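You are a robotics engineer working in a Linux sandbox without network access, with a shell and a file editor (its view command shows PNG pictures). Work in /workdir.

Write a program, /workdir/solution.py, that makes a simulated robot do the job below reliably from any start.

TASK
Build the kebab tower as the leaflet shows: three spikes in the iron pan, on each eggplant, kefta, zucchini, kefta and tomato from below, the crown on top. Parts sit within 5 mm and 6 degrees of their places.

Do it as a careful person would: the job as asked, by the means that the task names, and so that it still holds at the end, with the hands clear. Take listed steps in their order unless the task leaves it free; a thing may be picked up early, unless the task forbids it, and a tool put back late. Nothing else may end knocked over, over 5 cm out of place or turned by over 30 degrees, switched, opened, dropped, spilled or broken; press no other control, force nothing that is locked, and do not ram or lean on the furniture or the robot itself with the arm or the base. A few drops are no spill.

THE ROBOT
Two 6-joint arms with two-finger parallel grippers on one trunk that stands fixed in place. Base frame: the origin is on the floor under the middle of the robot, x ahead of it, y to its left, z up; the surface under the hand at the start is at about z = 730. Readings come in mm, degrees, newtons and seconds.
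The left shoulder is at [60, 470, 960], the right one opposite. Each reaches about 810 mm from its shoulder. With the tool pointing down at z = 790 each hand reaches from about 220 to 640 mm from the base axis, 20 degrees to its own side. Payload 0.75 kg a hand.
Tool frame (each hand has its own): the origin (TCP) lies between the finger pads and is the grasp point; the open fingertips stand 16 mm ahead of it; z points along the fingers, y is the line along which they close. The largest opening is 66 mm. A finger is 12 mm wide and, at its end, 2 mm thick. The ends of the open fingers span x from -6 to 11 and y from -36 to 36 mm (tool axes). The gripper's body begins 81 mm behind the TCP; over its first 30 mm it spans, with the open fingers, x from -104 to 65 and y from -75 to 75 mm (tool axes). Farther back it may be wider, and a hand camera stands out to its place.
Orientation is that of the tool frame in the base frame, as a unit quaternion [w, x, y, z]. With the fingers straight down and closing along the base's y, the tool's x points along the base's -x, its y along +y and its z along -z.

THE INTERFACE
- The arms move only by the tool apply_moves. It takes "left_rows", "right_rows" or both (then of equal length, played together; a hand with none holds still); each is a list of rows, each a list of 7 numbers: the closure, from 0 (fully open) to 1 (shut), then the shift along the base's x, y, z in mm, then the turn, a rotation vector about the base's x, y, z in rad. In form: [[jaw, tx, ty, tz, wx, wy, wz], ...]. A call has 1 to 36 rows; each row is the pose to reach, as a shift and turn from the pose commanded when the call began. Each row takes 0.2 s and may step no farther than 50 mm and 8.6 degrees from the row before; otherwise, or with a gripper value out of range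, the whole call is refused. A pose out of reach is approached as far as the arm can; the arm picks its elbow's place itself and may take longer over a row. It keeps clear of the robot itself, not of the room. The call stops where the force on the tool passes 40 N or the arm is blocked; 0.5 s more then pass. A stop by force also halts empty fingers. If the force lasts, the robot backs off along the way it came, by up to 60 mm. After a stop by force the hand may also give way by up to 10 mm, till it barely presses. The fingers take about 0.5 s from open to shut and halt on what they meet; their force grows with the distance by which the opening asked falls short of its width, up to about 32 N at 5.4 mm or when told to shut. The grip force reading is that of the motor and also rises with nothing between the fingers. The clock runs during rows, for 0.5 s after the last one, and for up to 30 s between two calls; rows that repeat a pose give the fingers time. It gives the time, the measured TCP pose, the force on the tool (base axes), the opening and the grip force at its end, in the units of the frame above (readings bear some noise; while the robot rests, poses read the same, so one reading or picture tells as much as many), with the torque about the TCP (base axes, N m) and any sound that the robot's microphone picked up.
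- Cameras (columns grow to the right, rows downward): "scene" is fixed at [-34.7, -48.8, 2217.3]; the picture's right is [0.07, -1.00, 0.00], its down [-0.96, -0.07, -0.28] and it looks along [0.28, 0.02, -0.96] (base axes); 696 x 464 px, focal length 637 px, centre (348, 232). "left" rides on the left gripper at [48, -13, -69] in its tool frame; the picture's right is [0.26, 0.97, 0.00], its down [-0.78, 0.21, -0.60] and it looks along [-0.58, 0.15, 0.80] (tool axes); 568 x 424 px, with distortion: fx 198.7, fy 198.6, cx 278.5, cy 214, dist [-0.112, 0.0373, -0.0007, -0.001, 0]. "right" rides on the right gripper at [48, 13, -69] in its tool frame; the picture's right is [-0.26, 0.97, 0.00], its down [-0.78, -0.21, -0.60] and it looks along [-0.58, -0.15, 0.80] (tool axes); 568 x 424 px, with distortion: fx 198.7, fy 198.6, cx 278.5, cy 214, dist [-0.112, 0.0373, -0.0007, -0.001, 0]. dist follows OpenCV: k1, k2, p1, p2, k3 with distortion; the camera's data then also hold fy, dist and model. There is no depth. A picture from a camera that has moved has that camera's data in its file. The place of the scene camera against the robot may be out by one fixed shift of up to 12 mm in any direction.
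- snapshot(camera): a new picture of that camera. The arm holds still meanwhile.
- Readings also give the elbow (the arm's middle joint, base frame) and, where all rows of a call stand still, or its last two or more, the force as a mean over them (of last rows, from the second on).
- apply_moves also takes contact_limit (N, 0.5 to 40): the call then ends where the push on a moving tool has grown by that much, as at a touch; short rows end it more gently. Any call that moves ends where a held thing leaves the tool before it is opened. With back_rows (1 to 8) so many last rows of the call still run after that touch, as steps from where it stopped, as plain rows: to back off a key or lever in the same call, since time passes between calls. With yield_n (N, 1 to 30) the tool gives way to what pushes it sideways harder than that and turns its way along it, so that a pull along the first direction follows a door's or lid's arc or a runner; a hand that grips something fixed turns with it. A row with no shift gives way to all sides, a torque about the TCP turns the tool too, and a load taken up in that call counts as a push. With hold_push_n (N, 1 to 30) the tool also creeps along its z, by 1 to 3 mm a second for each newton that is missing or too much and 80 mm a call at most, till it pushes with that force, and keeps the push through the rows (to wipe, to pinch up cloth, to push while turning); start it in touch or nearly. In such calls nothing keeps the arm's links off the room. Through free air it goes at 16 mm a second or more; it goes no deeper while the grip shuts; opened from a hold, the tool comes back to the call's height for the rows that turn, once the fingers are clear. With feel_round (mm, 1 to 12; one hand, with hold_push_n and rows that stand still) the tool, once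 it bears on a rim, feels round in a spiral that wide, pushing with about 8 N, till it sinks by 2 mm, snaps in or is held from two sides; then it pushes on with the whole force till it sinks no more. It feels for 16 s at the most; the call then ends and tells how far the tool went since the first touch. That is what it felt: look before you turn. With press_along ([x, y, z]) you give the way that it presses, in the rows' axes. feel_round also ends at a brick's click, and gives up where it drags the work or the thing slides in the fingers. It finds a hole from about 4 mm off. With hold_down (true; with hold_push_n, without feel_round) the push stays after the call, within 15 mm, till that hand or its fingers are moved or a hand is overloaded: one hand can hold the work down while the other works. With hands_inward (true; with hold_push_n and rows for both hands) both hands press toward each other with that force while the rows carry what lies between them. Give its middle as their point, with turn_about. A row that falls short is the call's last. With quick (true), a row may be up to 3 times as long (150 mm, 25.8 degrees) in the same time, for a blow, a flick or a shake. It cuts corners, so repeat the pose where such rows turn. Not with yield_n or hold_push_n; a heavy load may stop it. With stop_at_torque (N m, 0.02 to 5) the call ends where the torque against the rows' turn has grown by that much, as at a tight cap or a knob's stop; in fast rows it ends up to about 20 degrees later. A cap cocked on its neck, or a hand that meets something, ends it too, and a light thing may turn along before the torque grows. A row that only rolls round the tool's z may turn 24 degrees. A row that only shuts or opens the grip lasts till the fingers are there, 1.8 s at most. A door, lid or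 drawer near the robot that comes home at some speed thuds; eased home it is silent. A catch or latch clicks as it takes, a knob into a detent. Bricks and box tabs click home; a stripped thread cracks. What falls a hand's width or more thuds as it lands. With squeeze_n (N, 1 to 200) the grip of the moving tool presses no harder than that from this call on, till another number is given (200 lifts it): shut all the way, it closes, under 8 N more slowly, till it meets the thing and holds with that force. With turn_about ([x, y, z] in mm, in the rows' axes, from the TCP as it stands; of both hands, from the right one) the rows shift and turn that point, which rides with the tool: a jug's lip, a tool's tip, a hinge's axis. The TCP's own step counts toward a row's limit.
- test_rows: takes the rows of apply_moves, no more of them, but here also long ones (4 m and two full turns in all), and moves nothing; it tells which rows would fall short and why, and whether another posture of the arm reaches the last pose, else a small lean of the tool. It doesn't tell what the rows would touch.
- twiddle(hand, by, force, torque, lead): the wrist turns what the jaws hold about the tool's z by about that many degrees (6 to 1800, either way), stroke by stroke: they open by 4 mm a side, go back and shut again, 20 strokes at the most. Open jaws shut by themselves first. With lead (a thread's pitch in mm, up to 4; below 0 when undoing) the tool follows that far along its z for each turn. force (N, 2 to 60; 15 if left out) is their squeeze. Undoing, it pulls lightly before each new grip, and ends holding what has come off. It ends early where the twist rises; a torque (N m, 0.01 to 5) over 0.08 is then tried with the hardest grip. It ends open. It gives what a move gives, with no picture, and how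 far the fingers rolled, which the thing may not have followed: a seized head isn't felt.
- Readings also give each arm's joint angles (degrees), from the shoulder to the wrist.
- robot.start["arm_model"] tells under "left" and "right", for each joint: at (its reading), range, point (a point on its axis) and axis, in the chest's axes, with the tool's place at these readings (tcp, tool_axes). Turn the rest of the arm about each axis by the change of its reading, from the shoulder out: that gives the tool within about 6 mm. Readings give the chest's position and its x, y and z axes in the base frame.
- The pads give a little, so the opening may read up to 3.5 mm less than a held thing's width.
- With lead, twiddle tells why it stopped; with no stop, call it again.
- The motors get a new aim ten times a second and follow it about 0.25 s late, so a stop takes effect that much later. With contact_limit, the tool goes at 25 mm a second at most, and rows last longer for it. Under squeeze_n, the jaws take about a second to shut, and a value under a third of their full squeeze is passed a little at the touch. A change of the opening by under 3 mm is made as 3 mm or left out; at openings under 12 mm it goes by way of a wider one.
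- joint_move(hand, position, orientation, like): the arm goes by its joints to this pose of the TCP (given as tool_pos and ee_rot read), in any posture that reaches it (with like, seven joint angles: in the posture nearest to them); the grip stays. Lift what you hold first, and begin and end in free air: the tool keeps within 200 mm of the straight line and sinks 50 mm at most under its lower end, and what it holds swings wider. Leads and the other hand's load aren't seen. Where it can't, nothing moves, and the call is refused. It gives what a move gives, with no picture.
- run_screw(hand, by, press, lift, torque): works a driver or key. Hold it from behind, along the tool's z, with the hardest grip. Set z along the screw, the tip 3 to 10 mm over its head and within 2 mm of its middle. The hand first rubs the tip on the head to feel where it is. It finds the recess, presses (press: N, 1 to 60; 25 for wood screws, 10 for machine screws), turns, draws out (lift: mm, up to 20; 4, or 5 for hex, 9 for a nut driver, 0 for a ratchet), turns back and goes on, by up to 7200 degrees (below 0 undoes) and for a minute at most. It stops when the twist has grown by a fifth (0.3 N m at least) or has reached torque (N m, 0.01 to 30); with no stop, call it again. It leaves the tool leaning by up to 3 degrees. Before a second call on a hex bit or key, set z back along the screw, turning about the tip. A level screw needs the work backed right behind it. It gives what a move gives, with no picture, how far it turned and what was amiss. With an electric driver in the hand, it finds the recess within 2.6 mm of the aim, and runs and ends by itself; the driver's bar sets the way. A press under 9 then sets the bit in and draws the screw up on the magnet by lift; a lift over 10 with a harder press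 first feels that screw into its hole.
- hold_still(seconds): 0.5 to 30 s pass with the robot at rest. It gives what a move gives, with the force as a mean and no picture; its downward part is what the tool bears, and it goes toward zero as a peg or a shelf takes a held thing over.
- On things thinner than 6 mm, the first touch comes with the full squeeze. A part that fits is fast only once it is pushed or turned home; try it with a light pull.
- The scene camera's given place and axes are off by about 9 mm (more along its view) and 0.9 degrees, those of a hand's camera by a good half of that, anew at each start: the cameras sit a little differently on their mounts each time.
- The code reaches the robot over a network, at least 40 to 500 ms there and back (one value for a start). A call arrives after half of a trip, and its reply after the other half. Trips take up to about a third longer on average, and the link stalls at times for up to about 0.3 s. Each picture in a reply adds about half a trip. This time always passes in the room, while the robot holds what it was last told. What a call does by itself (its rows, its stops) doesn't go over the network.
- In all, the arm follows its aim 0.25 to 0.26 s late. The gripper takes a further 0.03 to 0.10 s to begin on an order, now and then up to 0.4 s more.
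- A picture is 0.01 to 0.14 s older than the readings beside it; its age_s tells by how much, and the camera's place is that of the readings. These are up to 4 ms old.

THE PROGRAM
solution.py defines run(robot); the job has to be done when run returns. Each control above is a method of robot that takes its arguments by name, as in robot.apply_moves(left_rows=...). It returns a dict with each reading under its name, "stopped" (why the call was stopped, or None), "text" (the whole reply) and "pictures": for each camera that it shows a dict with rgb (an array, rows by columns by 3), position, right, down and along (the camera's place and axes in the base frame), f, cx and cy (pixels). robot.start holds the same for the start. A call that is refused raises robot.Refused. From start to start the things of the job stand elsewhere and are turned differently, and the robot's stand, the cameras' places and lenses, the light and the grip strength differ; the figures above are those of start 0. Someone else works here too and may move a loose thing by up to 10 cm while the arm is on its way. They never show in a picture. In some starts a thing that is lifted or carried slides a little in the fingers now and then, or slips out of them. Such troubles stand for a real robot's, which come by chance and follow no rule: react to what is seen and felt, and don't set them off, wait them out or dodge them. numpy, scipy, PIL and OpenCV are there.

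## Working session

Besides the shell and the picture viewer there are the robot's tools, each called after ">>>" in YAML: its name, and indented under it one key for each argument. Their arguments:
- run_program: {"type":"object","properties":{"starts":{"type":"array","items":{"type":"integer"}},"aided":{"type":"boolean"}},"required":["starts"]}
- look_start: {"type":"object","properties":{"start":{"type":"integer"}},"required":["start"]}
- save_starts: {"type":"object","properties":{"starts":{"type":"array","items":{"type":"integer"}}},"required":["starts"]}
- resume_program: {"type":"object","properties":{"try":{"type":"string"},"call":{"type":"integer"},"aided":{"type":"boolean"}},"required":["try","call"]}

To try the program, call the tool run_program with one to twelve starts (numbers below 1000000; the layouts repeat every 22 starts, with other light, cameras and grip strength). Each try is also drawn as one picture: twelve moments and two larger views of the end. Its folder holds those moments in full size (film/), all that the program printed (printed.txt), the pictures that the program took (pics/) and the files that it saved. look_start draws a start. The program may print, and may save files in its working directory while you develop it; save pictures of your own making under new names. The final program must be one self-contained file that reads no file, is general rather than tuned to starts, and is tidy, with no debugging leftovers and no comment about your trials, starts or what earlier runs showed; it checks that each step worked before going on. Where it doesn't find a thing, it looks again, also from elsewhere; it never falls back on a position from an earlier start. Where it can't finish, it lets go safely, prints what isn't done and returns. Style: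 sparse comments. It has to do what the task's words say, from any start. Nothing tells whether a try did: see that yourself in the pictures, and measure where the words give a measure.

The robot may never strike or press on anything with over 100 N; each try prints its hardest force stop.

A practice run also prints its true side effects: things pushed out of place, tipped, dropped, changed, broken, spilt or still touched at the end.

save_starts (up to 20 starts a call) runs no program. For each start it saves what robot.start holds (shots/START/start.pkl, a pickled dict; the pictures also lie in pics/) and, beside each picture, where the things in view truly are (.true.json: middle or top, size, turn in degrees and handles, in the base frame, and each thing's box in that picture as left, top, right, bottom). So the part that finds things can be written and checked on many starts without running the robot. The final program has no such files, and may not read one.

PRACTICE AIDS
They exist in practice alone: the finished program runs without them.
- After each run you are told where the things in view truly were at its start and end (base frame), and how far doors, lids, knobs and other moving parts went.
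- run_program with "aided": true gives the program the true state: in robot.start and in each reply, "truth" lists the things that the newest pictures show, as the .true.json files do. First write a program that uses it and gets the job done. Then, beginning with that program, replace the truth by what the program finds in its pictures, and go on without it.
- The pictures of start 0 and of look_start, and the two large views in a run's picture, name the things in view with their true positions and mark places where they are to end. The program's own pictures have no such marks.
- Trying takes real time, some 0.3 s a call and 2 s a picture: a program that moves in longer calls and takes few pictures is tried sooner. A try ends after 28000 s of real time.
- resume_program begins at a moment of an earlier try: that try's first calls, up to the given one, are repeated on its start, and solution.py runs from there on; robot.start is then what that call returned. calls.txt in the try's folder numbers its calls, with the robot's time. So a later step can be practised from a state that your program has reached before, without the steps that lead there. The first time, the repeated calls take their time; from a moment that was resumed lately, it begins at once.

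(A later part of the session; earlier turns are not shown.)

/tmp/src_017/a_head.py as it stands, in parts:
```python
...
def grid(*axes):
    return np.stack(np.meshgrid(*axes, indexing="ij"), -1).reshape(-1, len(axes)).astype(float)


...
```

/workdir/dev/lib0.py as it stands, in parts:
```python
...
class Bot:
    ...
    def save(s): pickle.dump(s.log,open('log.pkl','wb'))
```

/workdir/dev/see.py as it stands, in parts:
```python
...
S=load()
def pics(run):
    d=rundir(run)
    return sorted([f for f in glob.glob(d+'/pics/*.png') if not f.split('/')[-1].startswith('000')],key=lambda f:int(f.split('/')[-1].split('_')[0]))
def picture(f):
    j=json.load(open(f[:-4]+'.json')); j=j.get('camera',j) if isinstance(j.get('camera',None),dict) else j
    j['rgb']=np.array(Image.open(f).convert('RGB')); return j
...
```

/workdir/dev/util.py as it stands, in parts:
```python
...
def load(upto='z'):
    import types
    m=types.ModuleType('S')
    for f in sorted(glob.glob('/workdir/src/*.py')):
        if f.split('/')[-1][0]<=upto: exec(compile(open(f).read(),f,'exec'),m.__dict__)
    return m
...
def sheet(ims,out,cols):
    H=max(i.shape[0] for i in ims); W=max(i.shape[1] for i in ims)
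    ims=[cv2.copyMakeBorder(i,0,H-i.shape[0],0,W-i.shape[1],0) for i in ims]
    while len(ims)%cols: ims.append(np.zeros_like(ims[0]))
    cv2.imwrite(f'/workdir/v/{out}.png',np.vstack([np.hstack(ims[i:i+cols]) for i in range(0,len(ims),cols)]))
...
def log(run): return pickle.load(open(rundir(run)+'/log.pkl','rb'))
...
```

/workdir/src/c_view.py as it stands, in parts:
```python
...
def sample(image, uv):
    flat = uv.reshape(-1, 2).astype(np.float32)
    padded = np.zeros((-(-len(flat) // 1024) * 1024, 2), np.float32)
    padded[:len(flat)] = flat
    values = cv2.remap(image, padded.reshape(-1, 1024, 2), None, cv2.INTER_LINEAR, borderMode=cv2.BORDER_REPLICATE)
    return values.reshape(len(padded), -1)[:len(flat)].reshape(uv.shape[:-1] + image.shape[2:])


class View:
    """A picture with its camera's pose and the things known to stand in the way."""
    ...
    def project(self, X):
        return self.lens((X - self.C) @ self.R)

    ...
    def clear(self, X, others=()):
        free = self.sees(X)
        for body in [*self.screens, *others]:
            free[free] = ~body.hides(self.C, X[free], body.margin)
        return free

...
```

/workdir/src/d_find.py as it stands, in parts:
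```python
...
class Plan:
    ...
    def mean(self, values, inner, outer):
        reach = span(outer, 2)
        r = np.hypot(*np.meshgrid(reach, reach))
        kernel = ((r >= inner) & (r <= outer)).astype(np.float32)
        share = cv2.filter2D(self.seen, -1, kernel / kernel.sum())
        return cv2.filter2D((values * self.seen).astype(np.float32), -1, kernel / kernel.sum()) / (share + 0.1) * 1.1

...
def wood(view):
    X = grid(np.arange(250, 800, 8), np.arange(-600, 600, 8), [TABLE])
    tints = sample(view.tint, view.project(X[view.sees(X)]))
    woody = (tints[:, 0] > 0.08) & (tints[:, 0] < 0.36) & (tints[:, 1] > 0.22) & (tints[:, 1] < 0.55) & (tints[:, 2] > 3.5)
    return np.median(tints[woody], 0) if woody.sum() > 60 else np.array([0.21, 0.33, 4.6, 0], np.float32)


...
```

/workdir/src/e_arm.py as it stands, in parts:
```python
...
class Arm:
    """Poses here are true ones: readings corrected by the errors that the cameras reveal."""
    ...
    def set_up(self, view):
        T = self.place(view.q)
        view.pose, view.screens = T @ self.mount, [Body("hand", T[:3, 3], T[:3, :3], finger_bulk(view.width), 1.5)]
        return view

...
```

View /workdir/runs/020_start27/film.png

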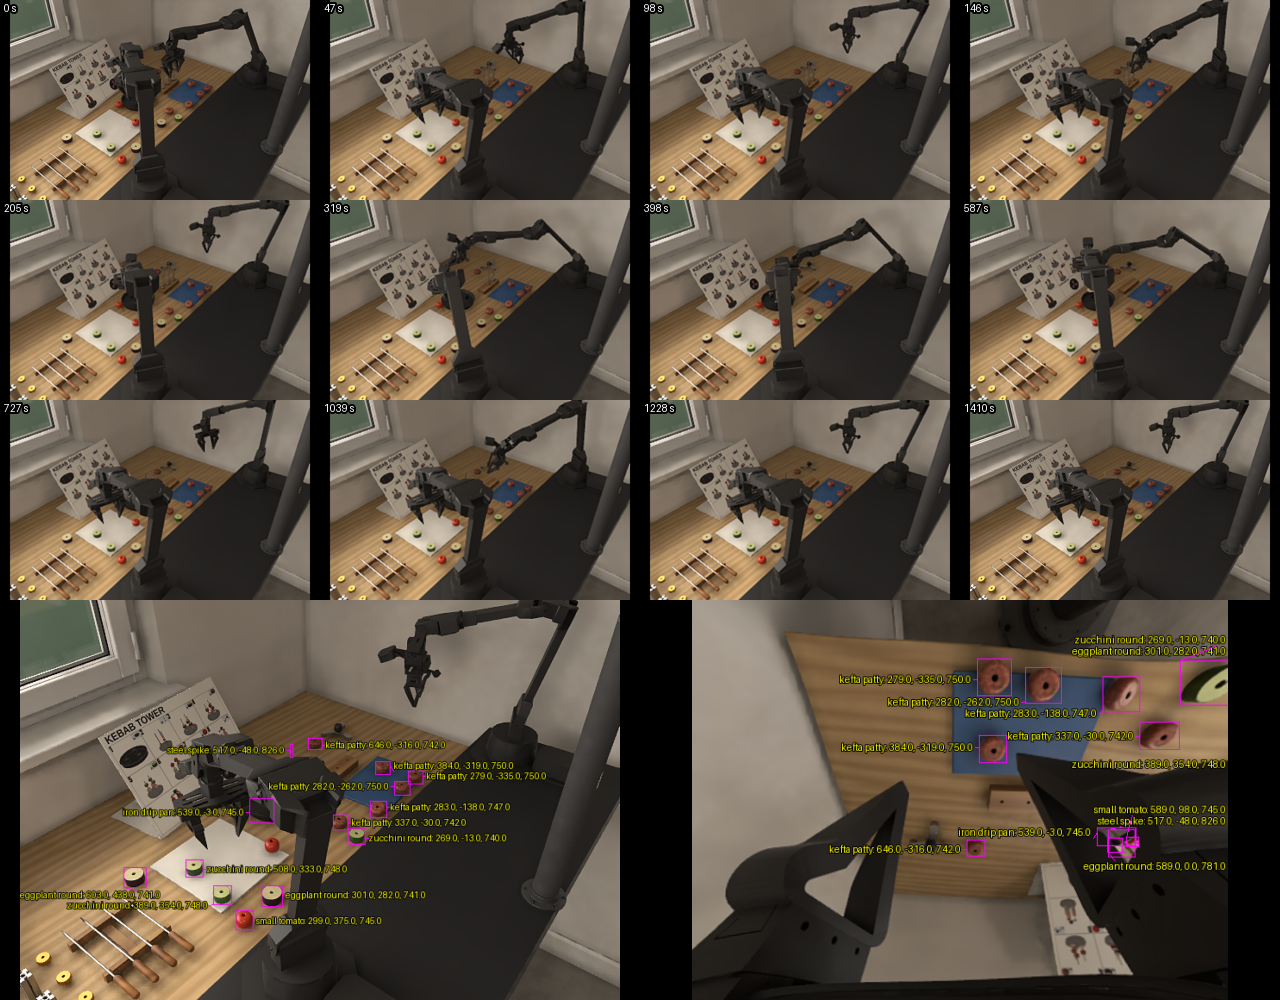

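```bash
cd /workdir/dev && cat see.py | head -40; cat t30.py; cat state.py; cat hooks.py; grep -c . ../runs/020_start27/calls.txt; head -20 ../runs/020_start27/calls.txt
```

```text
# usage: see.py RUN name[,name] first count [half] [scale] [cols] ; or RUN p12,p13 (picture numbers)
from util import *
from PIL import Image
S=load()
def pics(run):
    d=rundir(run)
    return sorted([f for f in glob.glob(d+'/pics/*.png') if not f.split('/')[-1].startswith('000')],key=lambda f:int(f.split('/')[-1].split('_')[0]))
def picture(f):
    j=json.load(open(f[:-4]+'.json')); j=j.get('camera',j) if isinstance(j.get('camera',None),dict) else j
    j['rgb']=np.array(Image.open(f).convert('RGB')); return j
def view_of(P,rec):
    n,side,T,q,w,H=rec; v=S.View(picture(P[n-1])); v.pose=T; v.screens=[S.Body('hand',H[:3,3],H[:3,:3],S.finger_bulk(w),1.5)]; v.number=n; v.hand=H; v.side=side; v.q=q; v.width=w; return v
def bodies_of(x): return [S.Body(k,T[:3,3],T[:3,:3]) for k,T in x['bodies']]
if __name__=='__main__':
    run,names=sys.argv[1],sys.argv[2].split(','); P=pics(run); L=[x for t,x in log(run) if t=='show']
    if names[0][0]=='p' and names[0][1:].isdigit():
        want=[int(n[1:]) for n in names]; L=[x for x in L if any(r[0] in want for r in x['views'])]; a=sys.argv[3:]
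    else: want=None; L=[x for x in L if x['name'] in names][int(sys.argv[3]):][:int(sys.argv[4])]; a=sys.argv[5:]
    half=int(a[0]) if a else 0; sc=float(a[1]) if len(a)>1 else 1; ims=[]; seen={}
    for x in L:
        B=bodies_of(x)
        for r in x['views']:
            if want and r[0] not in want: continue
            v=view_of(P,r); c=B[0].p+(0 if B[0].kind!='spike' else B[0].axis*20)
            seen[r[0]]=draw(S,v,B,sc,.6,crop=(c,half) if half else None,text=f"p{r[0]} {r[1]} {x['name']}")
    for n in want or []:
        if n not in seen: seen[n]=draw(S,S.View(picture(P[n-1])),[],sc,.6,text=f'p{n}')
    sheet([seen[k] for k in sorted(seen)],'a',int(a[2]) if len(a)>2 else 3)
from state import *
run=sys.argv[1]; p=np.array(list(map(float,sys.argv[2:5]))); kind=sys.argv[5]
P=pics(run); X=[x for t,x in log(run) if t=='show']; c=cook(run)
V={r[0]:r for x in X if x['name'] in('survey','confirm') for r in x['views']}
want=list(map(int,sys.argv[6].split(','))) if len(sys.argv)>6 else None
V=[view_of(P,r) for n,r in V.items() if (n in want if want else n<15)]; ims=[]
others=[b for b in c.scene.loose if S.gap(b.p,p)>25]
for v in S.nearest(V,p,8):
    b=S.fit_food([v],S.Body(kind,p),10,others); marks=[(k,round(S.gap(X,p))) for k,X in S.food_marks(v) if S.gap(X,p)<30]
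    Y=b.at(np.vstack([b.solids[0].points*k for k in(.35,.6,.85)])); Y=Y[v.clear(Y)]
    t=S.sample(v.tint,v.project(Y))-S.wood(v); rgb=S.sample(v.rgb,v.project(Y))
    print(v.number,round(S.norm(v.C-p)),marks,b.p,round(b.score,2),S.looks_right([v],b,others),np.median(t,0),np.median(rgb,0),S.wood(v),{k:round(float(m.mean()),2) for k,m in S.likeness(*t.T).items()})
    ims.append(draw(S,v,[b],3,1,crop=(p,60),text=f'p{v.number}'))
sheet(ims,'a',4)
from see import *
import dev.hooks as H
def cook(run):
    L=log(run); sc=[x for t,x in L if t=='scene'][0]; B=bodies_of([x for t,x in L if t=='show' and x['name']=='survey'][0])
    class R: start=pickle.load(open('/workdir/shots/0/start.pkl','rb'))
    c=S.Cook(R); c.scene.ground,c.scene.wall=sc['ground'],sc['wall']
    for a,(o,t,m) in zip(c.arms,sc['arms']): a.offsets,a.tool,a.mount=o,t,m
    c.scene.pan=B[-1]; c.scene.loose=B[:-1]; c.scene.rack+=[S.Body('rack',[*b.p[:2],730]) for b in B if b.kind=='spike']
    return c
import pickle, time, numpy as np
np.set_printoptions(precision=2,suppress=True,linewidth=220)
LOG=[]; NOTES=[]; N=[0]; CALLS=[0]
def note(*a):
    NOTES.append('[c%d p%d %ds] '%(CALLS[0],N[0],time.process_time())+' '.join(str(round(float(x),2)) if isinstance(x,(float,np.floating)) else str(x) for x in a))
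def trace(tag,**k): LOG.append((tag,dict(k,call=CALLS[0])))
def count(): N[0]+=1; return N[0]
def show(tag,views,bodies):
    trace('show',name=tag,views=[(v.number,v.arm.side,v.pose,v.q,v.width,v.arm.place(v.q)) for v in views],bodies=[(b.kind,b.pose) for b in bodies])
def finish():
    open('notes.txt','w').write('\n'.join(NOTES)+'\n'); pickle.dump(LOG,open('log.pkl','wb'))
class Counted:
    def __init__(s,r): s.r=r; s.start=r.start; s.Refused=r.Refused
    def __getattr__(s,k):
        f=getattr(s.r,k)
        def g(**a):
            r=f(**a); CALLS[0]+=1
            t=r.get('text','')
            if any(w in t.lower() for w in('click','thud','sound','heard','crack')): note('SOUND',[l for l in t.splitlines() if any(w in l.lower() for w in('click','thud','sound','heard','crack'))])
            return r
        return g
532
1 0.9 s joint_move
2 3.4 s apply_moves
3 4.3 s joint_move
4 8.4 s apply_moves
5 10.9 s apply_moves
6 11.0 s snapshot
7 13.2 s apply_moves
8 13.3 s snapshot
9 18.1 s apply_moves
10 18.2 s snapshot
11 21.2 s apply_moves
12 21.3 s snapshot
13 25.5 s apply_moves
14 25.6 s snapshot
15 30.7 s apply_moves
16 30.8 s snapshot
17 34.3 s apply_moves
18 34.4 s snapshot
19 37.5 s apply_moves
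20 40.0 s apply_moves
```

```bash
cd /workdir/dev && python3 - <<'E'
from see import *
P=pics('020_start27') if False else sorted([f for f in glob.glob('/workdir/runs/020_start27/pics/*.png') if not f.split('/')[-1].startswith('000')],key=lambda f:int(f.split('/')[-1].split('_')[0]))
print(len(P))
ims=[np.array(Image.open(f).convert('RGB')) for f in P[:7]]
W=np.vstack([np.hstack(ims[:3]),np.hstack(ims[3:6])])
Image.fromarray(W).save('/workdir/v/a.png')
for f in P[:7]:
    v=S.View(picture(f)); print(f[-14:],S.wood(v))
E
```

```text
231
s/007_left.png [0.31 0.25 5.21 0.  ]
s/009_left.png [0.27 0.28 5.24 0.  ]
s/012_left.png [0.34 0.24 5.06 0.  ]
s/014_left.png [0.34 0.24 5.04 0.  ]
s/017_left.png [0.32 0.25 5.21 0.  ]
s/020_left.png [0.34 0.24 4.82 0.  ]
s/022_left.png [0.33 0.24 5.03 0.  ]
```

View /workdir/v/a.png

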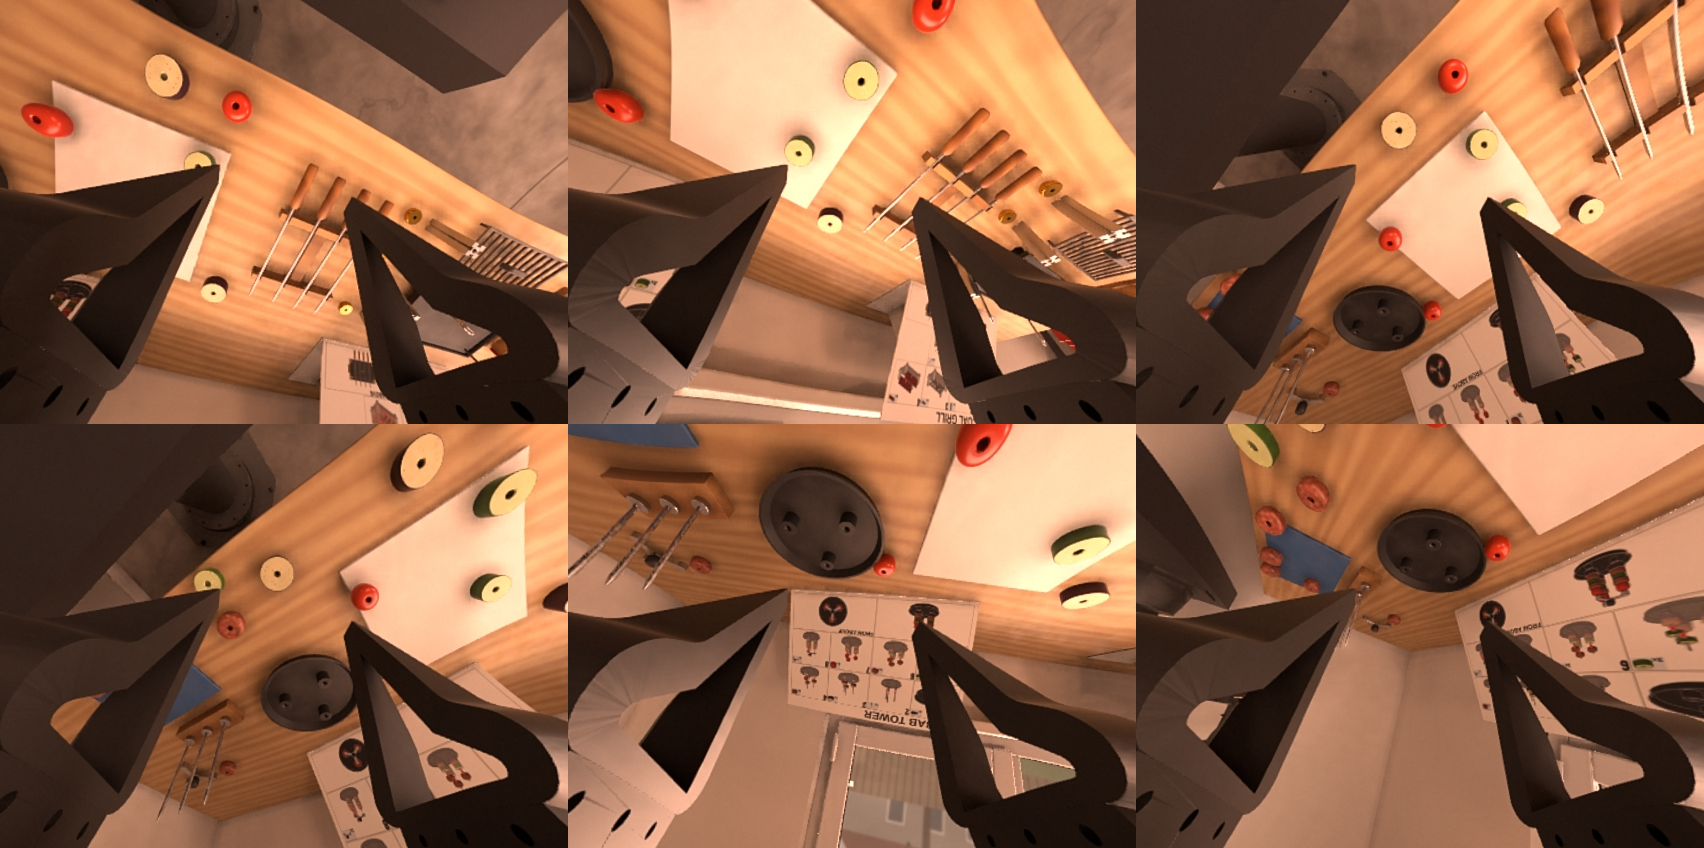

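```bash
cd /workdir && ls shots | tr '\n' ' '; echo; ls shots/0 shots/0/pics; ls runs | tr '\n' ' '; cat dev/util.py; df -h /workdir | tail -1
```

```text
0 1 10 11 12 13 14 15 16 17 18 19 2 3 4 5 6 7 8 9 
shots/0:
pics
start.pkl

shots/0/pics:
000_left.json
000_left.png
000_left.true.json
000_right.json
000_right.png
000_right.true.json
000_scene.json
000_scene.png
000_scene.true.json
002_start0 003_start3 004_start0 005_start0 006_start10 006_start13 007_start0 007_start1 007_start2 007_start4 008_start1 009_start1 010_start0 010_start1 011_start0 011_start1 012_start0 012_start1 012_start2 012_start3 012_start4 012_start5 012_start6 012_start7 013_start0 013_start6 013_start7 014_start10 014_start11 014_start12 014_start13 014_start14 014_start15 014_start8 014_start9 015_start10 015_start11 015_start13 015_start15 015_start16 015_start17 015_start18 015_start19 016_start1 016_start2 016_start3 016_start4 017_start13 017_start16 017_start19 017_start22 017_start23 017_start24 017_start25 017_start26 018_start1 018_start2 018_start3 018_start4 018_start5 018_start6 019_start10 019_start11 019_start12 019_start7 019_start8 019_start9 020_start27 020_start28 import sys,glob,pickle,json,time
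sys.path.insert(0,'/workdir/dev'); sys.path.insert(0,'/workdir')
import numpy as np, cv2
np.set_printoptions(precision=2,suppress=True,linewidth=200)
def load(upto='z'):
    import types
    m=types.ModuleType('S')
    for f in sorted(glob.glob('/workdir/src/*.py')):
        if f.split('/')[-1][0]<=upto: exec(compile(open(f).read(),f,'exec'),m.__dict__)
    return m
def draw(S,view,bodies,scale=2,gamma=0.7,crop=None,flip=True,text=None,screens=False):
    im=cv2.resize(view.rgb[...,::-1].copy(),None,fx=scale,fy=scale,interpolation=cv2.INTER_CUBIC)
    im=(255*(im/255.)**gamma).astype(np.uint8)
    cols={'eggplant':(255,0,255),'zucchini':(0,255,0),'kefta':(255,255,0),'tomato':(0,255,255)}
    for b in list(bodies)+(list(view.screens) if screens else []):
        sc=view.screens
        if b in sc: view.screens=[]
        X,n,w=S.outline(view,b,bodies if b not in sc else ()); view.screens=sc
        for u in (view.project(X)+.5)*scale-.5: cv2.circle(im,(int(u[0]*8),int(u[1]*8)),5 if scale<3 else 8,cols.get(b.kind,(0,0,255)),-1,cv2.LINE_AA,3)
    if crop is not None:
        c,h=crop; u=view.project(np.array(c,float))*scale; h=int(h*scale); u=np.clip(u,-h,3000).astype(int)
        im=cv2.copyMakeBorder(im,2*h,3000,2*h,3000,0)[u[1]+h:u[1]+3*h,u[0]+h:u[0]+3*h]
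    if flip and view.size[0]==568: im=im[::-1,::-1]
    im=im.copy()
    if text: cv2.putText(im,text,(4,14),0,0.45,(0,255,255),1)
    return im
def sheet(ims,out,cols):
    H=max(i.shape[0] for i in ims); W=max(i.shape[1] for i in ims)
    ims=[cv2.copyMakeBorder(i,0,H-i.shape[0],0,W-i.shape[1],0) for i in ims]
    while len(ims)%cols: ims.append(np.zeros_like(ims[0]))
    cv2.imwrite(f'/workdir/v/{out}.png',np.vstack([np.hstack(ims[i:i+cols]) for i in range(0,len(ims),cols)]))
def rundir(run): return sorted(glob.glob(f'/workdir/runs/{run}') or glob.glob(f'/workdir/runs/{run}*'))[0]
def log(run): return pickle.load(open(rundir(run)+'/log.pkl','rb'))
def truth(s):
    T={}
    for c in ['scene','left','right']:
        for th in json.load(open(f'/workdir/shots/{s%22}/pics/000_{c}.true.json'))['things']: T[(th['name'],tuple(th['centre']))]=th
    return list(T.values())
def ticked(rgb,box,scale=4,gamma=0.6,step=20):
    x0,y0,x1,y1=box; im=rgb[::-1,::-1,::-1][y0:y1,x0:x1]; im=(255*(im/255.)**gamma).astype(np.uint8)
    im=cv2.resize(im,None,fx=scale,fy=scale,interpolation=cv2.INTER_CUBIC)
    for x in range(-(-x0//step)*step,x1,step):
        for y in range(-(-y0//step)*step,y1,step): cv2.circle(im,(int((x-x0+.5)*scale),int((y-y0+.5)*scale)),1,(0,0,255),-1)
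        cv2.putText(im,str(x),(int((x-x0+.5)*scale)-12,10),0,.4,(0,255,255),1)
    for y in range(-(-y0//step)*step,y1,step): cv2.putText(im,str(y),(0,int((y-y0+.5)*scale)+4),0,.4,(0,255,255),1)
    return im
/dev/vda        252G  6.0G   76G   8% /
```

>>> save_starts:
  starts: [2200,2201,2202,2203,2204,2205,2206,2207,2208,2209,2210,2211,2212,2213,2214,2215,2216,2217,2218,2219]

```text
shots/2200: start.pkl, pics/000_scene.true.json, pics/000_right.true.json, pics/000_left.true.json
shots/2201: start.pkl, pics/000_scene.true.json, pics/000_right.true.json, pics/000_left.true.json
shots/2202: start.pkl, pics/000_scene.true.json, pics/000_right.true.json, pics/000_left.true.json
shots/2203: start.pkl, pics/000_scene.true.json, pics/000_right.true.json, pics/000_left.true.json
shots/2204: start.pkl, pics/000_scene.true.json, pics/000_right.true.json, pics/000_left.true.json
shots/2205: start.pkl, pics/000_scene.true.json, pics/000_right.true.json, pics/000_left.true.json
shots/2206: start.pkl, pics/000_scene.true.json, pics/000_right.true.json, pics/000_left.true.json
shots/2207: start.pkl, pics/000_scene.true.json, pics/000_right.true.json, pics/000_left.true.json
shots/2208: start.pkl, pics/000_scene.true.json, pics/000_right.true.json, pics/000_left.true.json
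shots/2209: start.pkl, pics/000_scene.true.json, pics/000_right.true.json, pics/000_left.true.json
shots/2210: start.pkl, pics/000_scene.true.json, pics/000_right.true.json, pics/000_left.true.json
shots/2211: start.pkl, pics/000_scene.true.json, pics/000_right.true.json, pics/000_left.true.json
shots/2212: start.pkl, pics/000_scene.true.json, pics/000_right.true.json, pics/000_left.true.json
shots/2213: start.pkl, pics/000_scene.true.json, pics/000_right.true.json, pics/000_left.true.json
shots/2214: start.pkl, pics/000_scene.true.json, pics/000_right.true.json, pics/000_left.true.json
shots/2215: start.pkl, pics/000_scene.true.json, pics/000_right.true.json, pics/000_left.true.json
shots/2216: start.pkl, pics/000_scene.true.json, pics/000_right.true.json, pics/000_left.true.json
shots/2217: start.pkl, pics/000_scene.true.json, pics/000_right.true.json, pics/000_left.true.json
shots/2218: start.pkl, pics/000_scene.true.json, pics/000_right.true.json, pics/000_left.true.json
shots/2219: start.pkl, pics/000_scene.true.json, pics/000_right.true.json, pics/000_left.true.json
```

>>> save_starts:
  starts: [2222,2223,2224,2225,2226,2227,2228,2229,2230,2231,2232,2233,2234,2235,2236,2237,2238,2239,2240,2241]

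```text
shots/2222: start.pkl, pics/000_scene.true.json, pics/000_right.true.json, pics/000_left.true.json
shots/2223: start.pkl, pics/000_scene.true.json, pics/000_right.true.json, pics/000_left.true.json
shots/2224: start.pkl, pics/000_scene.true.json, pics/000_right.true.json, pics/000_left.true.json
shots/2225: start.pkl, pics/000_scene.true.json, pics/000_right.true.json, pics/000_left.true.json
shots/2226: start.pkl, pics/000_scene.true.json, pics/000_right.true.json, pics/000_left.true.json
shots/2227: start.pkl, pics/000_scene.true.json, pics/000_right.true.json, pics/000_left.true.json
shots/2228: start.pkl, pics/000_scene.true.json, pics/000_right.true.json, pics/000_left.true.json
shots/2229: start.pkl, pics/000_scene.true.json, pics/000_right.true.json, pics/000_left.true.json
shots/2230: start.pkl, pics/000_scene.true.json, pics/000_right.true.json, pics/000_left.true.json
shots/2231: start.pkl, pics/000_scene.true.json, pics/000_right.true.json, pics/000_left.true.json
shots/2232: start.pkl, pics/000_scene.true.json, pics/000_right.true.json, pics/000_left.true.json
shots/2233: start.pkl, pics/000_scene.true.json, pics/000_right.true.json, pics/000_left.true.json
shots/2234: start.pkl, pics/000_scene.true.json, pics/000_right.true.json, pics/000_left.true.json
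shots/2235: start.pkl, pics/000_scene.true.json, pics/000_right.true.json, pics/000_left.true.json
shots/2236: start.pkl, pics/000_scene.true.json, pics/000_right.true.json, pics/000_left.true.json
shots/2237: start.pkl, pics/000_scene.true.json, pics/000_right.true.json, pics/000_left.true.json
shots/2238: start.pkl, pics/000_scene.true.json, pics/000_right.true.json, pics/000_left.true.json
shots/2239: start.pkl, pics/000_scene.true.json, pics/000_right.true.json, pics/000_left.true.json
shots/2240: start.pkl, pics/000_scene.true.json, pics/000_right.true.json, pics/000_left.true.json
shots/2241: start.pkl, pics/000_scene.true.json, pics/000_right.true.json, pics/000_left.true.json
```

>>> save_starts:
  starts: [2244,2245,2246,2247,2248,2249,2250,2251,2252,2253,2254,2255,2256,2257,2258,2259,2260,2261,2262,2263]

```text
shots/2244: start.pkl, pics/000_scene.true.json, pics/000_right.true.json, pics/000_left.true.json
shots/2245: start.pkl, pics/000_scene.true.json, pics/000_right.true.json, pics/000_left.true.json
shots/2246: start.pkl, pics/000_scene.true.json, pics/000_right.true.json, pics/000_left.true.json
shots/2247: start.pkl, pics/000_scene.true.json, pics/000_right.true.json, pics/000_left.true.json
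shots/2248: start.pkl, pics/000_scene.true.json, pics/000_right.true.json, pics/000_left.true.json
shots/2249: start.pkl, pics/000_scene.true.json, pics/000_right.true.json, pics/000_left.true.json
shots/2250: start.pkl, pics/000_scene.true.json, pics/000_right.true.json, pics/000_left.true.json
shots/2251: start.pkl, pics/000_scene.true.json, pics/000_right.true.json, pics/000_left.true.json
shots/2252: start.pkl, pics/000_scene.true.json, pics/000_right.true.json, pics/000_left.true.json
shots/2253: start.pkl, pics/000_scene.true.json, pics/000_right.true.json, pics/000_left.true.json
shots/2254: start.pkl, pics/000_scene.true.json, pics/000_right.true.json, pics/000_left.true.json
shots/2255: start.pkl, pics/000_scene.true.json, pics/000_right.true.json, pics/000_left.true.json
shots/2256: start.pkl, pics/000_scene.true.json, pics/000_right.true.json, pics/000_left.true.json
shots/2257: start.pkl, pics/000_scene.true.json, pics/000_right.true.json, pics/000_left.true.json
shots/2258: start.pkl, pics/000_scene.true.json, pics/000_right.true.json, pics/000_left.true.json
shots/2259: start.pkl, pics/000_scene.true.json, pics/000_right.true.json, pics/000_left.true.json
shots/2260: start.pkl, pics/000_scene.true.json, pics/000_right.true.json, pics/000_left.true.json
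shots/2261: start.pkl, pics/000_scene.true.json, pics/000_right.true.json, pics/000_left.true.json
shots/2262: start.pkl, pics/000_scene.true.json, pics/000_right.true.json, pics/000_left.true.json
shots/2263: start.pkl, pics/000_scene.true.json, pics/000_right.true.json, pics/000_left.true.json
```

>>> save_starts:
  starts: [2266,2267,2268,2269,2270,2271,2272,2273,2274,2275,2276,2277,2278,2279,2280,2281,2282,2283,2284,2285]

```text
shots/2266: start.pkl, pics/000_scene.true.json, pics/000_right.true.json, pics/000_left.true.json
shots/2267: start.pkl, pics/000_scene.true.json, pics/000_right.true.json, pics/000_left.true.json
shots/2268: start.pkl, pics/000_scene.true.json, pics/000_right.true.json, pics/000_left.true.json
shots/2269: start.pkl, pics/000_scene.true.json, pics/000_right.true.json, pics/000_left.true.json
shots/2270: start.pkl, pics/000_scene.true.json, pics/000_right.true.json, pics/000_left.true.json
shots/2271: start.pkl, pics/000_scene.true.json, pics/000_right.true.json, pics/000_left.true.json
shots/2272: start.pkl, pics/000_scene.true.json, pics/000_right.true.json, pics/000_left.true.json
shots/2273: start.pkl, pics/000_scene.true.json, pics/000_right.true.json, pics/000_left.true.json
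shots/2274: start.pkl, pics/000_scene.true.json, pics/000_right.true.json, pics/000_left.true.json
shots/2275: start.pkl, pics/000_scene.true.json, pics/000_right.true.json, pics/000_left.true.json
shots/2276: start.pkl, pics/000_scene.true.json, pics/000_right.true.json, pics/000_left.true.json
shots/2277: start.pkl, pics/000_scene.true.json, pics/000_right.true.json, pics/000_left.true.json
shots/2278: start.pkl, pics/000_scene.true.json, pics/000_right.true.json, pics/000_left.true.json
shots/2279: start.pkl, pics/000_scene.true.json, pics/000_right.true.json, pics/000_left.true.json
shots/2280: start.pkl, pics/000_scene.true.json, pics/000_right.true.json, pics/000_left.true.json
shots/2281: start.pkl, pics/000_scene.true.json, pics/000_right.true.json, pics/000_left.true.json
shots/2282: start.pkl, pics/000_scene.true.json, pics/000_right.true.json, pics/000_left.true.json
shots/2283: start.pkl, pics/000_scene.true.json, pics/000_right.true.json, pics/000_left.true.json
shots/2284: start.pkl, pics/000_scene.true.json, pics/000_right.true.json, pics/000_left.true.json
shots/2285: start.pkl, pics/000_scene.true.json, pics/000_right.true.json, pics/000_left.true.json
```

```bash
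cd /workdir/dev && python3 - <<'E'
from util import *
from PIL import Image
ids=sorted(int(d.split('/')[-1]) for d in glob.glob('/workdir/shots/*'))
ims=[]
for s in ids[20:]:
    im=cv2.imread(f'/workdir/shots/{s}/pics/000_left.png')[::-1,::-1]
    im=cv2.resize(im,(170,127),interpolation=cv2.INTER_AREA); cv2.putText(im,str(s),(2,12),0,.4,(0,255,255),1); ims.append(im)
sheet(ims,'a',10)
print(json.load(open('/workdir/shots/2200/pics/000_left.true.json')))
print(json.load(open('/workdir/shots/2200/pics/000_left.json')))
E
```

```text
{'time_s': 0.0, 'things': [{'name': 'iron drip pan', 'centre': [496.0, 5.0, 745.0], 'size': [192.0, 192.0, 30.0], 'yaw': -81.0, 'tilt': 0, 'foot_top_z': [730.0, 760.0], 'box': [60, 54, 189, 181]}, {'name': 'steel spike', 'centre': [571.0, -156.0, 820.0], 'size': [22.0, 22.0, 172.0], 'yaw': -81.0, 'tilt': 0, 'foot_top_z': [734.0, 906.0], 'box': [-292, 98, 42, 178]}, {'name': 'steel spike', 'centre': [579.0, -211.0, 820.0], 'size': [22.0, 22.0, 172.0], 'yaw': -81.0, 'tilt': 0, 'foot_top_z': [734.0, 906.0], 'box': [-364, 80, 0, 163]}, {'name': 'steel spike', 'centre': [588.0, -265.0, 820.0], 'size': [22.0, 22.0, 172.0], 'yaw': -81.0, 'tilt': 0, 'foot_top_z': [734.0, 906.0], 'box': [-368, 70, -58, 141]}, {'name': 'eggplant round', 'centre': [303.0, 396.0, 746.0], 'size': [47.0, 47.0, 22.0], 'yaw': 58.0, 'tilt': 13, 'foot_top_z': [728.0, 763.0], 'box': [373, 67, 410, 106]}, {'name': 'eggplant round', 'centre': [320.0, 110.0, 741.0], 'size': [47.0, 47.0, 22.0], 'yaw': -89.0, 'tilt': 0, 'foot_top_z': [730.0, 752.0], 'box': [185, -7, 225, 45]}, {'name': 'eggplant round', 'centre': [365.0, 247.0, 749.0], 'size': [47.0, 47.0, 22.0], 'yaw': 28.0, 'tilt': 0, 'foot_top_z': [738.0, 760.0], 'box': [274, 75, 306, 110]}, {'name': 'kefta patty', 'centre': [293.0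, -132.0, 746.0], 'size': [44.0, 44.0, 24.0], 'yaw': 128.0, 'tilt': 20, 'foot_top_z': [725.0, 768.0]}, {'name': 'kefta patty', 'centre': [352.0, -449.0, 742.0], 'size': [44.0, 44.0, 24.0], 'yaw': 75.0, 'tilt': 0, 'foot_top_z': [730.0, 754.0]}, {'name': 'kefta patty', 'centre': [333.0, -47.0, 742.0], 'size': [44.0, 44.0, 24.0], 'yaw': -134.0, 'tilt': 0, 'foot_top_z': [730.0, 754.0], 'box': [-7, -116, 94, 1]}, {'name': 'zucchini round', 'centre': [479.0, 328.0, 748.0], 'size': [40.0, 40.0, 20.0], 'yaw': -91.0, 'tilt': 0, 'foot_top_z': [738.0, 758.0], 'box': [297, 161, 319, 184]}, {'name': 'zucchini round', 'centre': [635.0, 355.0, 740.0], 'size': [40.0, 40.0, 20.0], 'yaw': -5.0, 'tilt': 0, 'foot_top_z': [730.0, 750.0], 'box': [283, 223, 301, 241]}, {'name': 'zucchini round', 'centre': [278.0, 25.0, 740.0], 'size': [40.0, 40.0, 20.0], 'yaw': 161.0, 'tilt': 0, 'foot_top_z': [730.0, 750.0], 'box': [76, -146, 155, -35]}, {'name': 'kefta patty', 'centre': [269.0, -271.0, 742.0], 'size': [44.0, 44.0, 24.0], 'yaw': 27.0, 'tilt': 0, 'foot_top_z': [730.0, 754.0]}, {'name': 'kefta patty', 'centre': [473.0, -423.0, 742.0], 'size': [44.0, 44.0, 24.0], 'yaw': -164.0, 'tilt': 0, 'foot_top_z': [730.0, 754.0]}, {'name': 'kefta patty', 'centre': [342.0, -338.0, 750.0], 'size': [44.0, 44.0, 24.0], 'yaw': -169.0, 'tilt': 0, 'foot_top_z': [738.0, 762.0]}]}
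{'position': [355.4, 234.8, 1088.7], 'right': [-0.2524, 0.9676, 0.0101], 'down': [0.7833, 0.1981, 0.5892], 'along': [0.5681, 0.1567, -0.8079], 'f': 198.7, 'cx': 278.5, 'cy': 214.0, 'fy': 198.6, 'dist': [-0.112, 0.0373, -0.0007, -0.001, 0], 'model': 'radial', 'age_s': 0.045}
```

View /workdir/v/a.png

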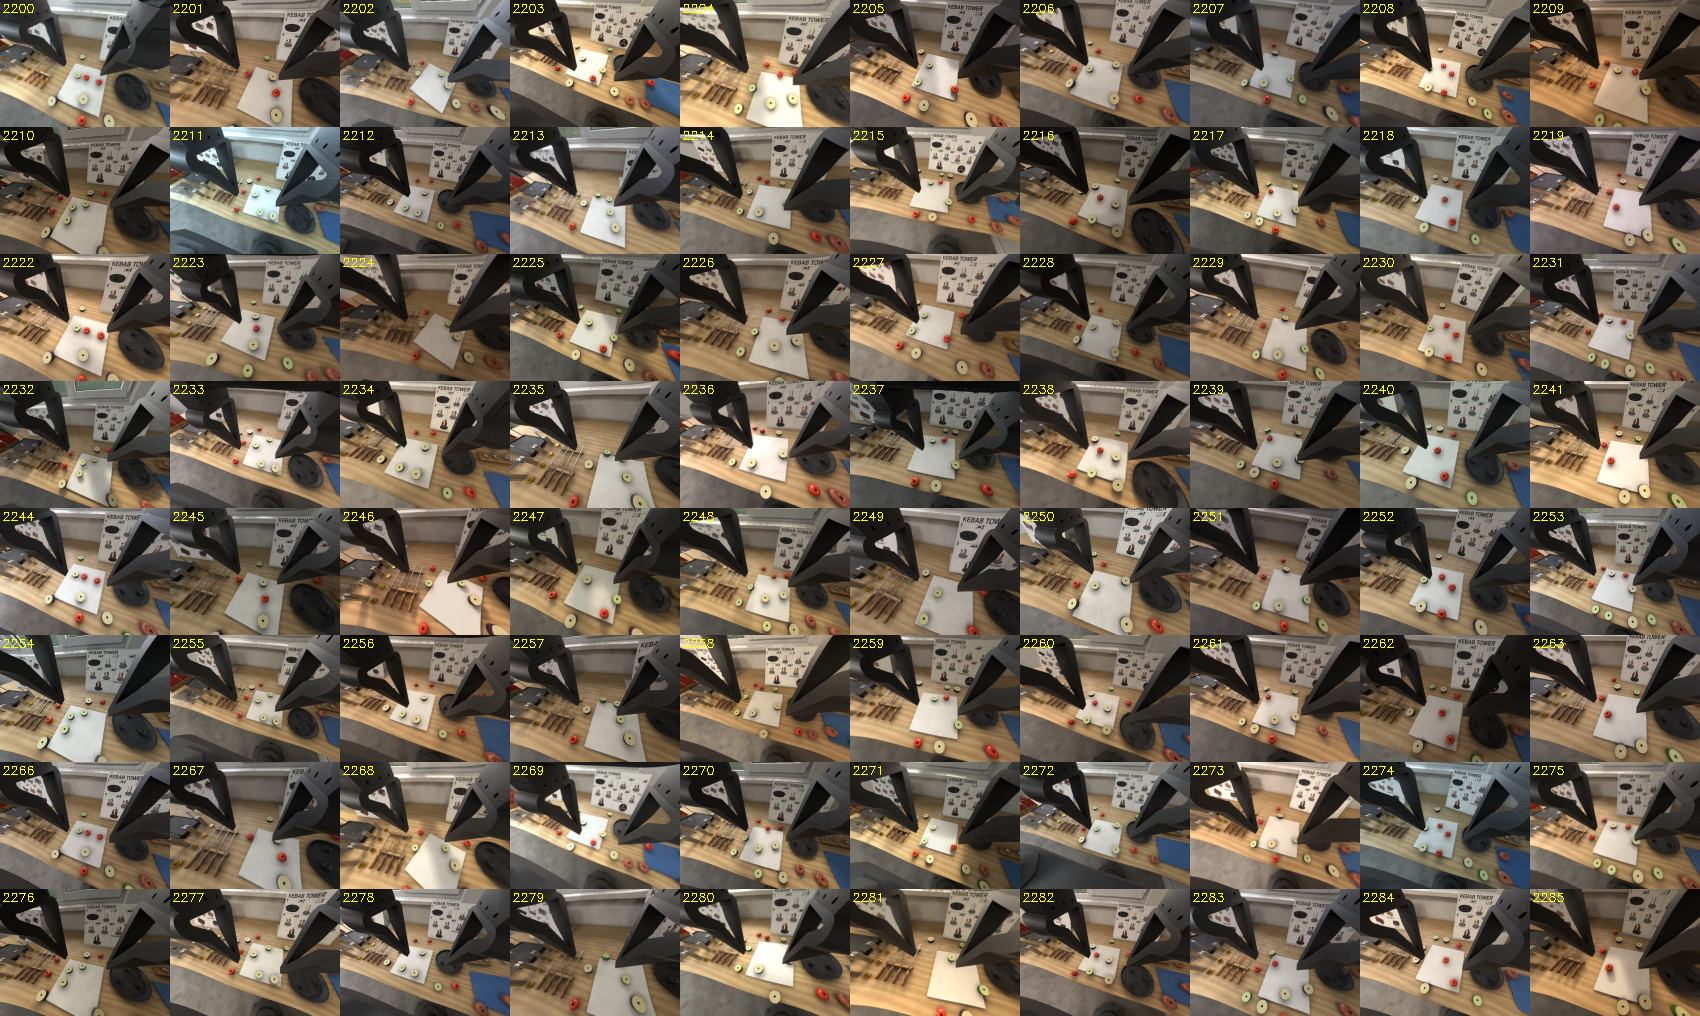

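```bash
cd /workdir/dev && cat > t38.py <<'E'
# tints of wood and fingers in the start pictures
from util import *
S=load()
ids=sorted(int(d.split('/')[-1]) for d in glob.glob('/workdir/shots/*'))
def start_view(s,side):
    st=pickle.load(open(f'/workdir/shots/{s}/start.pkl','rb'))
    class R: start=st
    a=S.Arm(R,side); v=S.View(st['pictures'][side]); v.arm,v.q,v.width=a,a.q,a.width
    return a.set_up(v)
def mode(t,c,w=0.07,n=12):
    for _ in range(n):
        k=np.exp(-((t[:,:2]-c[:2])**2).sum(1)/w**2); c=k@t/k.sum()
    return c,k.mean()
if __name__=='__main__':
    out=[]
    for s in ids:
        for side in('left','right'):
            v=start_view(s,side)
            X=S.grid(np.arange(300,700,8),np.arange(-550,450,8),[730]); X=X[v.clear(X)]
            t=S.sample(v.tint,v.project(X)); t=t[t[:,2]>3.3]
            warm=t[:,0]+t[:,1]; c=np.median(t[warm>np.percentile(warm,65)],0)
            c,share=mode(t,c)
            f=v.rgb[330:424].reshape(-1,3).astype(float); f=f[(f.mean(1)>15)&(f.mean(1)<110)]
            f=np.log(f.mean(0)); whole=np.log(v.rgb.reshape(-1,3).mean(0))
            out.append([s,side=='left',*c[:3],share,f[0]-f[1],f[1]-f[2],*(S.wood(v)-c)[:2],(v.rgb.max(-1)>=250).mean(),v.rgb.max(),whole[0]-whole[1],whole[1]-whole[2]])
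    out=np.array(out); np.save('/tmp/t38.npy',out)
    for k,n in enumerate('red yellow light share fred fyellow errr erry clip max wred wyel'.split()): print(n,np.percentile(out[:,k+2],[0,2,10,50,90,98,100]))
    print('wood-finger',np.percentile(out[:,2]-out[:,6],[0,2,10,50,90,98,100]),np.percentile(out[:,3]-out[:,7],[0,2,10,50,90,98,100]))
    print('wood-whole',np.percentile(out[:,2]-out[:,12],[0,2,10,50,90,98,100]),np.percentile(out[:,3]-out[:,13],[0,2,10,50,90,98,100]))
    for r in out[np.argsort(-np.hypot(out[:,8],out[:,9]))[:12]]: print(r)
E
python3 t38.py
```

```text
red [0.02 0.12 0.16 0.21 0.25 0.27 0.37]
yellow [0.2  0.23 0.27 0.32 0.38 0.4  0.44]
light [4.19 4.33 4.4  4.62 4.88 5.   5.07]
share [0.21 0.24 0.28 0.37 0.43 0.47 0.5 ]
fred [-0.16 -0.04  0.01  0.07  0.11  0.14  0.25]
fyellow [-0.06 -0.01  0.02  0.08  0.12  0.17  0.22]
errr [-0.03 -0.01 -0.01 -0.    0.01  0.02  0.1 ]
erry [-0.03 -0.03 -0.01  0.    0.01  0.03  0.09]
clip [0.   0.   0.   0.   0.03 0.06 0.1 ]
max [176.   184.98 210.   250.5  255.   255.   255.  ]
wred [-0.08  0.03  0.07  0.11  0.15  0.2   0.25]
wyel [0.02 0.07 0.09 0.15 0.2  0.22 0.33]
wood-finger [0.08 0.11 0.12 0.14 0.16 0.17 0.22] [0.19 0.21 0.22 0.25 0.27 0.29 0.3 ]
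wood-whole [0.06 0.06 0.07 0.1  0.12 0.12 0.14] [0.09 0.11 0.14 0.18 0.21 0.22 0.25]
[2211.      1.      0.02    0.2     5.02    0.34   -0.16   -0.06    0.1     0.09    0.04  255.     -0.08    0.02]
[2254.      1.      0.12    0.21    4.89    0.31   -0.03    0.02    0.03    0.06    0.    255.      0.04    0.1 ]
[  1.     1.     0.25   0.29   4.7    0.24   0.12   0.08   0.01   0.05   0.1  255.     0.19   0.2 ]
[2274.      1.      0.07    0.23    4.7     0.38   -0.09   -0.04    0.02    0.04    0.    255.     -0.03    0.04]
[2280.      0.      0.37    0.41    4.79    0.42    0.25    0.15   -0.03   -0.03    0.06  255.      0.25    0.2 ]
[2205.      1.      0.24    0.36    4.77    0.3     0.09    0.06   -0.01   -0.03    0.    255.      0.17    0.2 ]
[2252.      1.      0.15    0.25    4.76    0.3     0.03    0.04    0.01    0.03    0.    243.      0.09    0.14]
[2285.      1.      0.28    0.41    4.64    0.25    0.15    0.17   -0.01   -0.03    0.    237.      0.21    0.28]
[2219.      1.      0.21    0.22    4.92    0.37    0.1     0.      0.01    0.03    0.    255.      0.15    0.11]
[2261.      1.      0.25    0.34    4.77    0.35    0.11    0.09   -0.02   -0.03    0.    253.      0.16    0.16]
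[2267.      1.      0.15    0.24    4.71    0.26    0.04    0.03    0.02    0.03    0.    254.      0.1     0.12]
[2276.      1.      0.19    0.3     4.59    0.27    0.03    0.08    0.01    0.03    0.    229.      0.11    0.19]
```

```bash
cd /workdir/dev && cat > t39.py <<'E'
from t38 import *
rows=[]
for s in ids:
    for side in('left','right'):
        rgb=cv2.imread(f'/workdir/shots/{s}/pics/000_{side}.png')[...,::-1]; g=rgb.astype(np.float32).mean(-1)
        hp=g-cv2.GaussianBlur(g,(0,0),1.5); m=(cv2.GaussianBlur(g,(0,0),3)>40)&(cv2.GaussianBlur(g,(0,0),3)<160)
        grain=np.median(np.abs(hp[m]))*1.48
        g1=cv2.GaussianBlur(g,(0,0),.6); g2=cv2.GaussianBlur(g,(0,0),2)
        a=np.hypot(cv2.Sobel(g1,-1,1,0),cv2.Sobel(g1,-1,0,1)); b=np.hypot(cv2.Sobel(g2,-1,1,0),cv2.Sobel(g2,-1,0,1))
        k=b>np.percentile(b,99); rows.append([s,side=='left',grain,np.median(a[k]/b[k]),g.mean(),np.percentile(g,2),np.percentile(g,98),(rgb.min(-1)>245).mean()])
rows=np.array(rows)
for k,n in enumerate('grain sharp mean low high white'.split()):
    o=rows[np.argsort(rows[:,k+2])]; print(n,np.percentile(rows[:,k+2],[0,2,10,50,90,98,100]),[f"{int(r[0])}{'RL'[int(r[1])]}" for r in o[:5]],[f"{int(r[0])}{'RL'[int(r[1])]}" for r in o[-5:]])
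ims=[cv2.imread(f'/workdir/shots/{s}/pics/000_{side}.png')[::-1,::-1] for s,side in((2211,'left'),(2280,'right'),(2203,'left'),(2204,'left'),(2241,'left'),(2224,'left'))]
sheet(ims,'a',3)
E
python3 t39.py
```

```text
grain [0.98 1.04 1.22 1.79 2.74 2.97 3.32] ['2216R', '2275R', '2256R', '2278R', '2229R'] ['2223L', '3L', '2225L', '2283L', '2201L']
sharp [1.52 1.54 1.6  1.74 1.86 1.95 2.  ] ['2244R', '2226R', '2200L', '2281R', '19L'] ['2254L', '6R', '2241L', '2205L', '2253L']
mean [ 58.42  66.22  71.56  86.71 103.96 113.07 128.86] ['2262R', '2216L', '2254R', '2224R', '2228L'] ['2236L', '2281L', '2273L', '2211L', '2204L']
low [ 6.    8.99 11.33 15.83 20.7  24.67 31.67] ['2216L', '2251L', '2237L', '2209L', '2231R'] ['2250R', '2249R', '2202L', '2200L', '2211L']
high [149.67 152.32 166.63 201.67 239.67 250.36 255.  ] ['2262R', '2274R', '2224L', '2228L', '2262L'] ['2204L', '2280L', '2233R', '2271R', '2253R']
white [0.   0.   0.   0.   0.   0.02 0.06] ['0R', '1L', '1R', '2R', '3L'] ['2269L', '2280L', '2271R', '2233R', '2253R']
```

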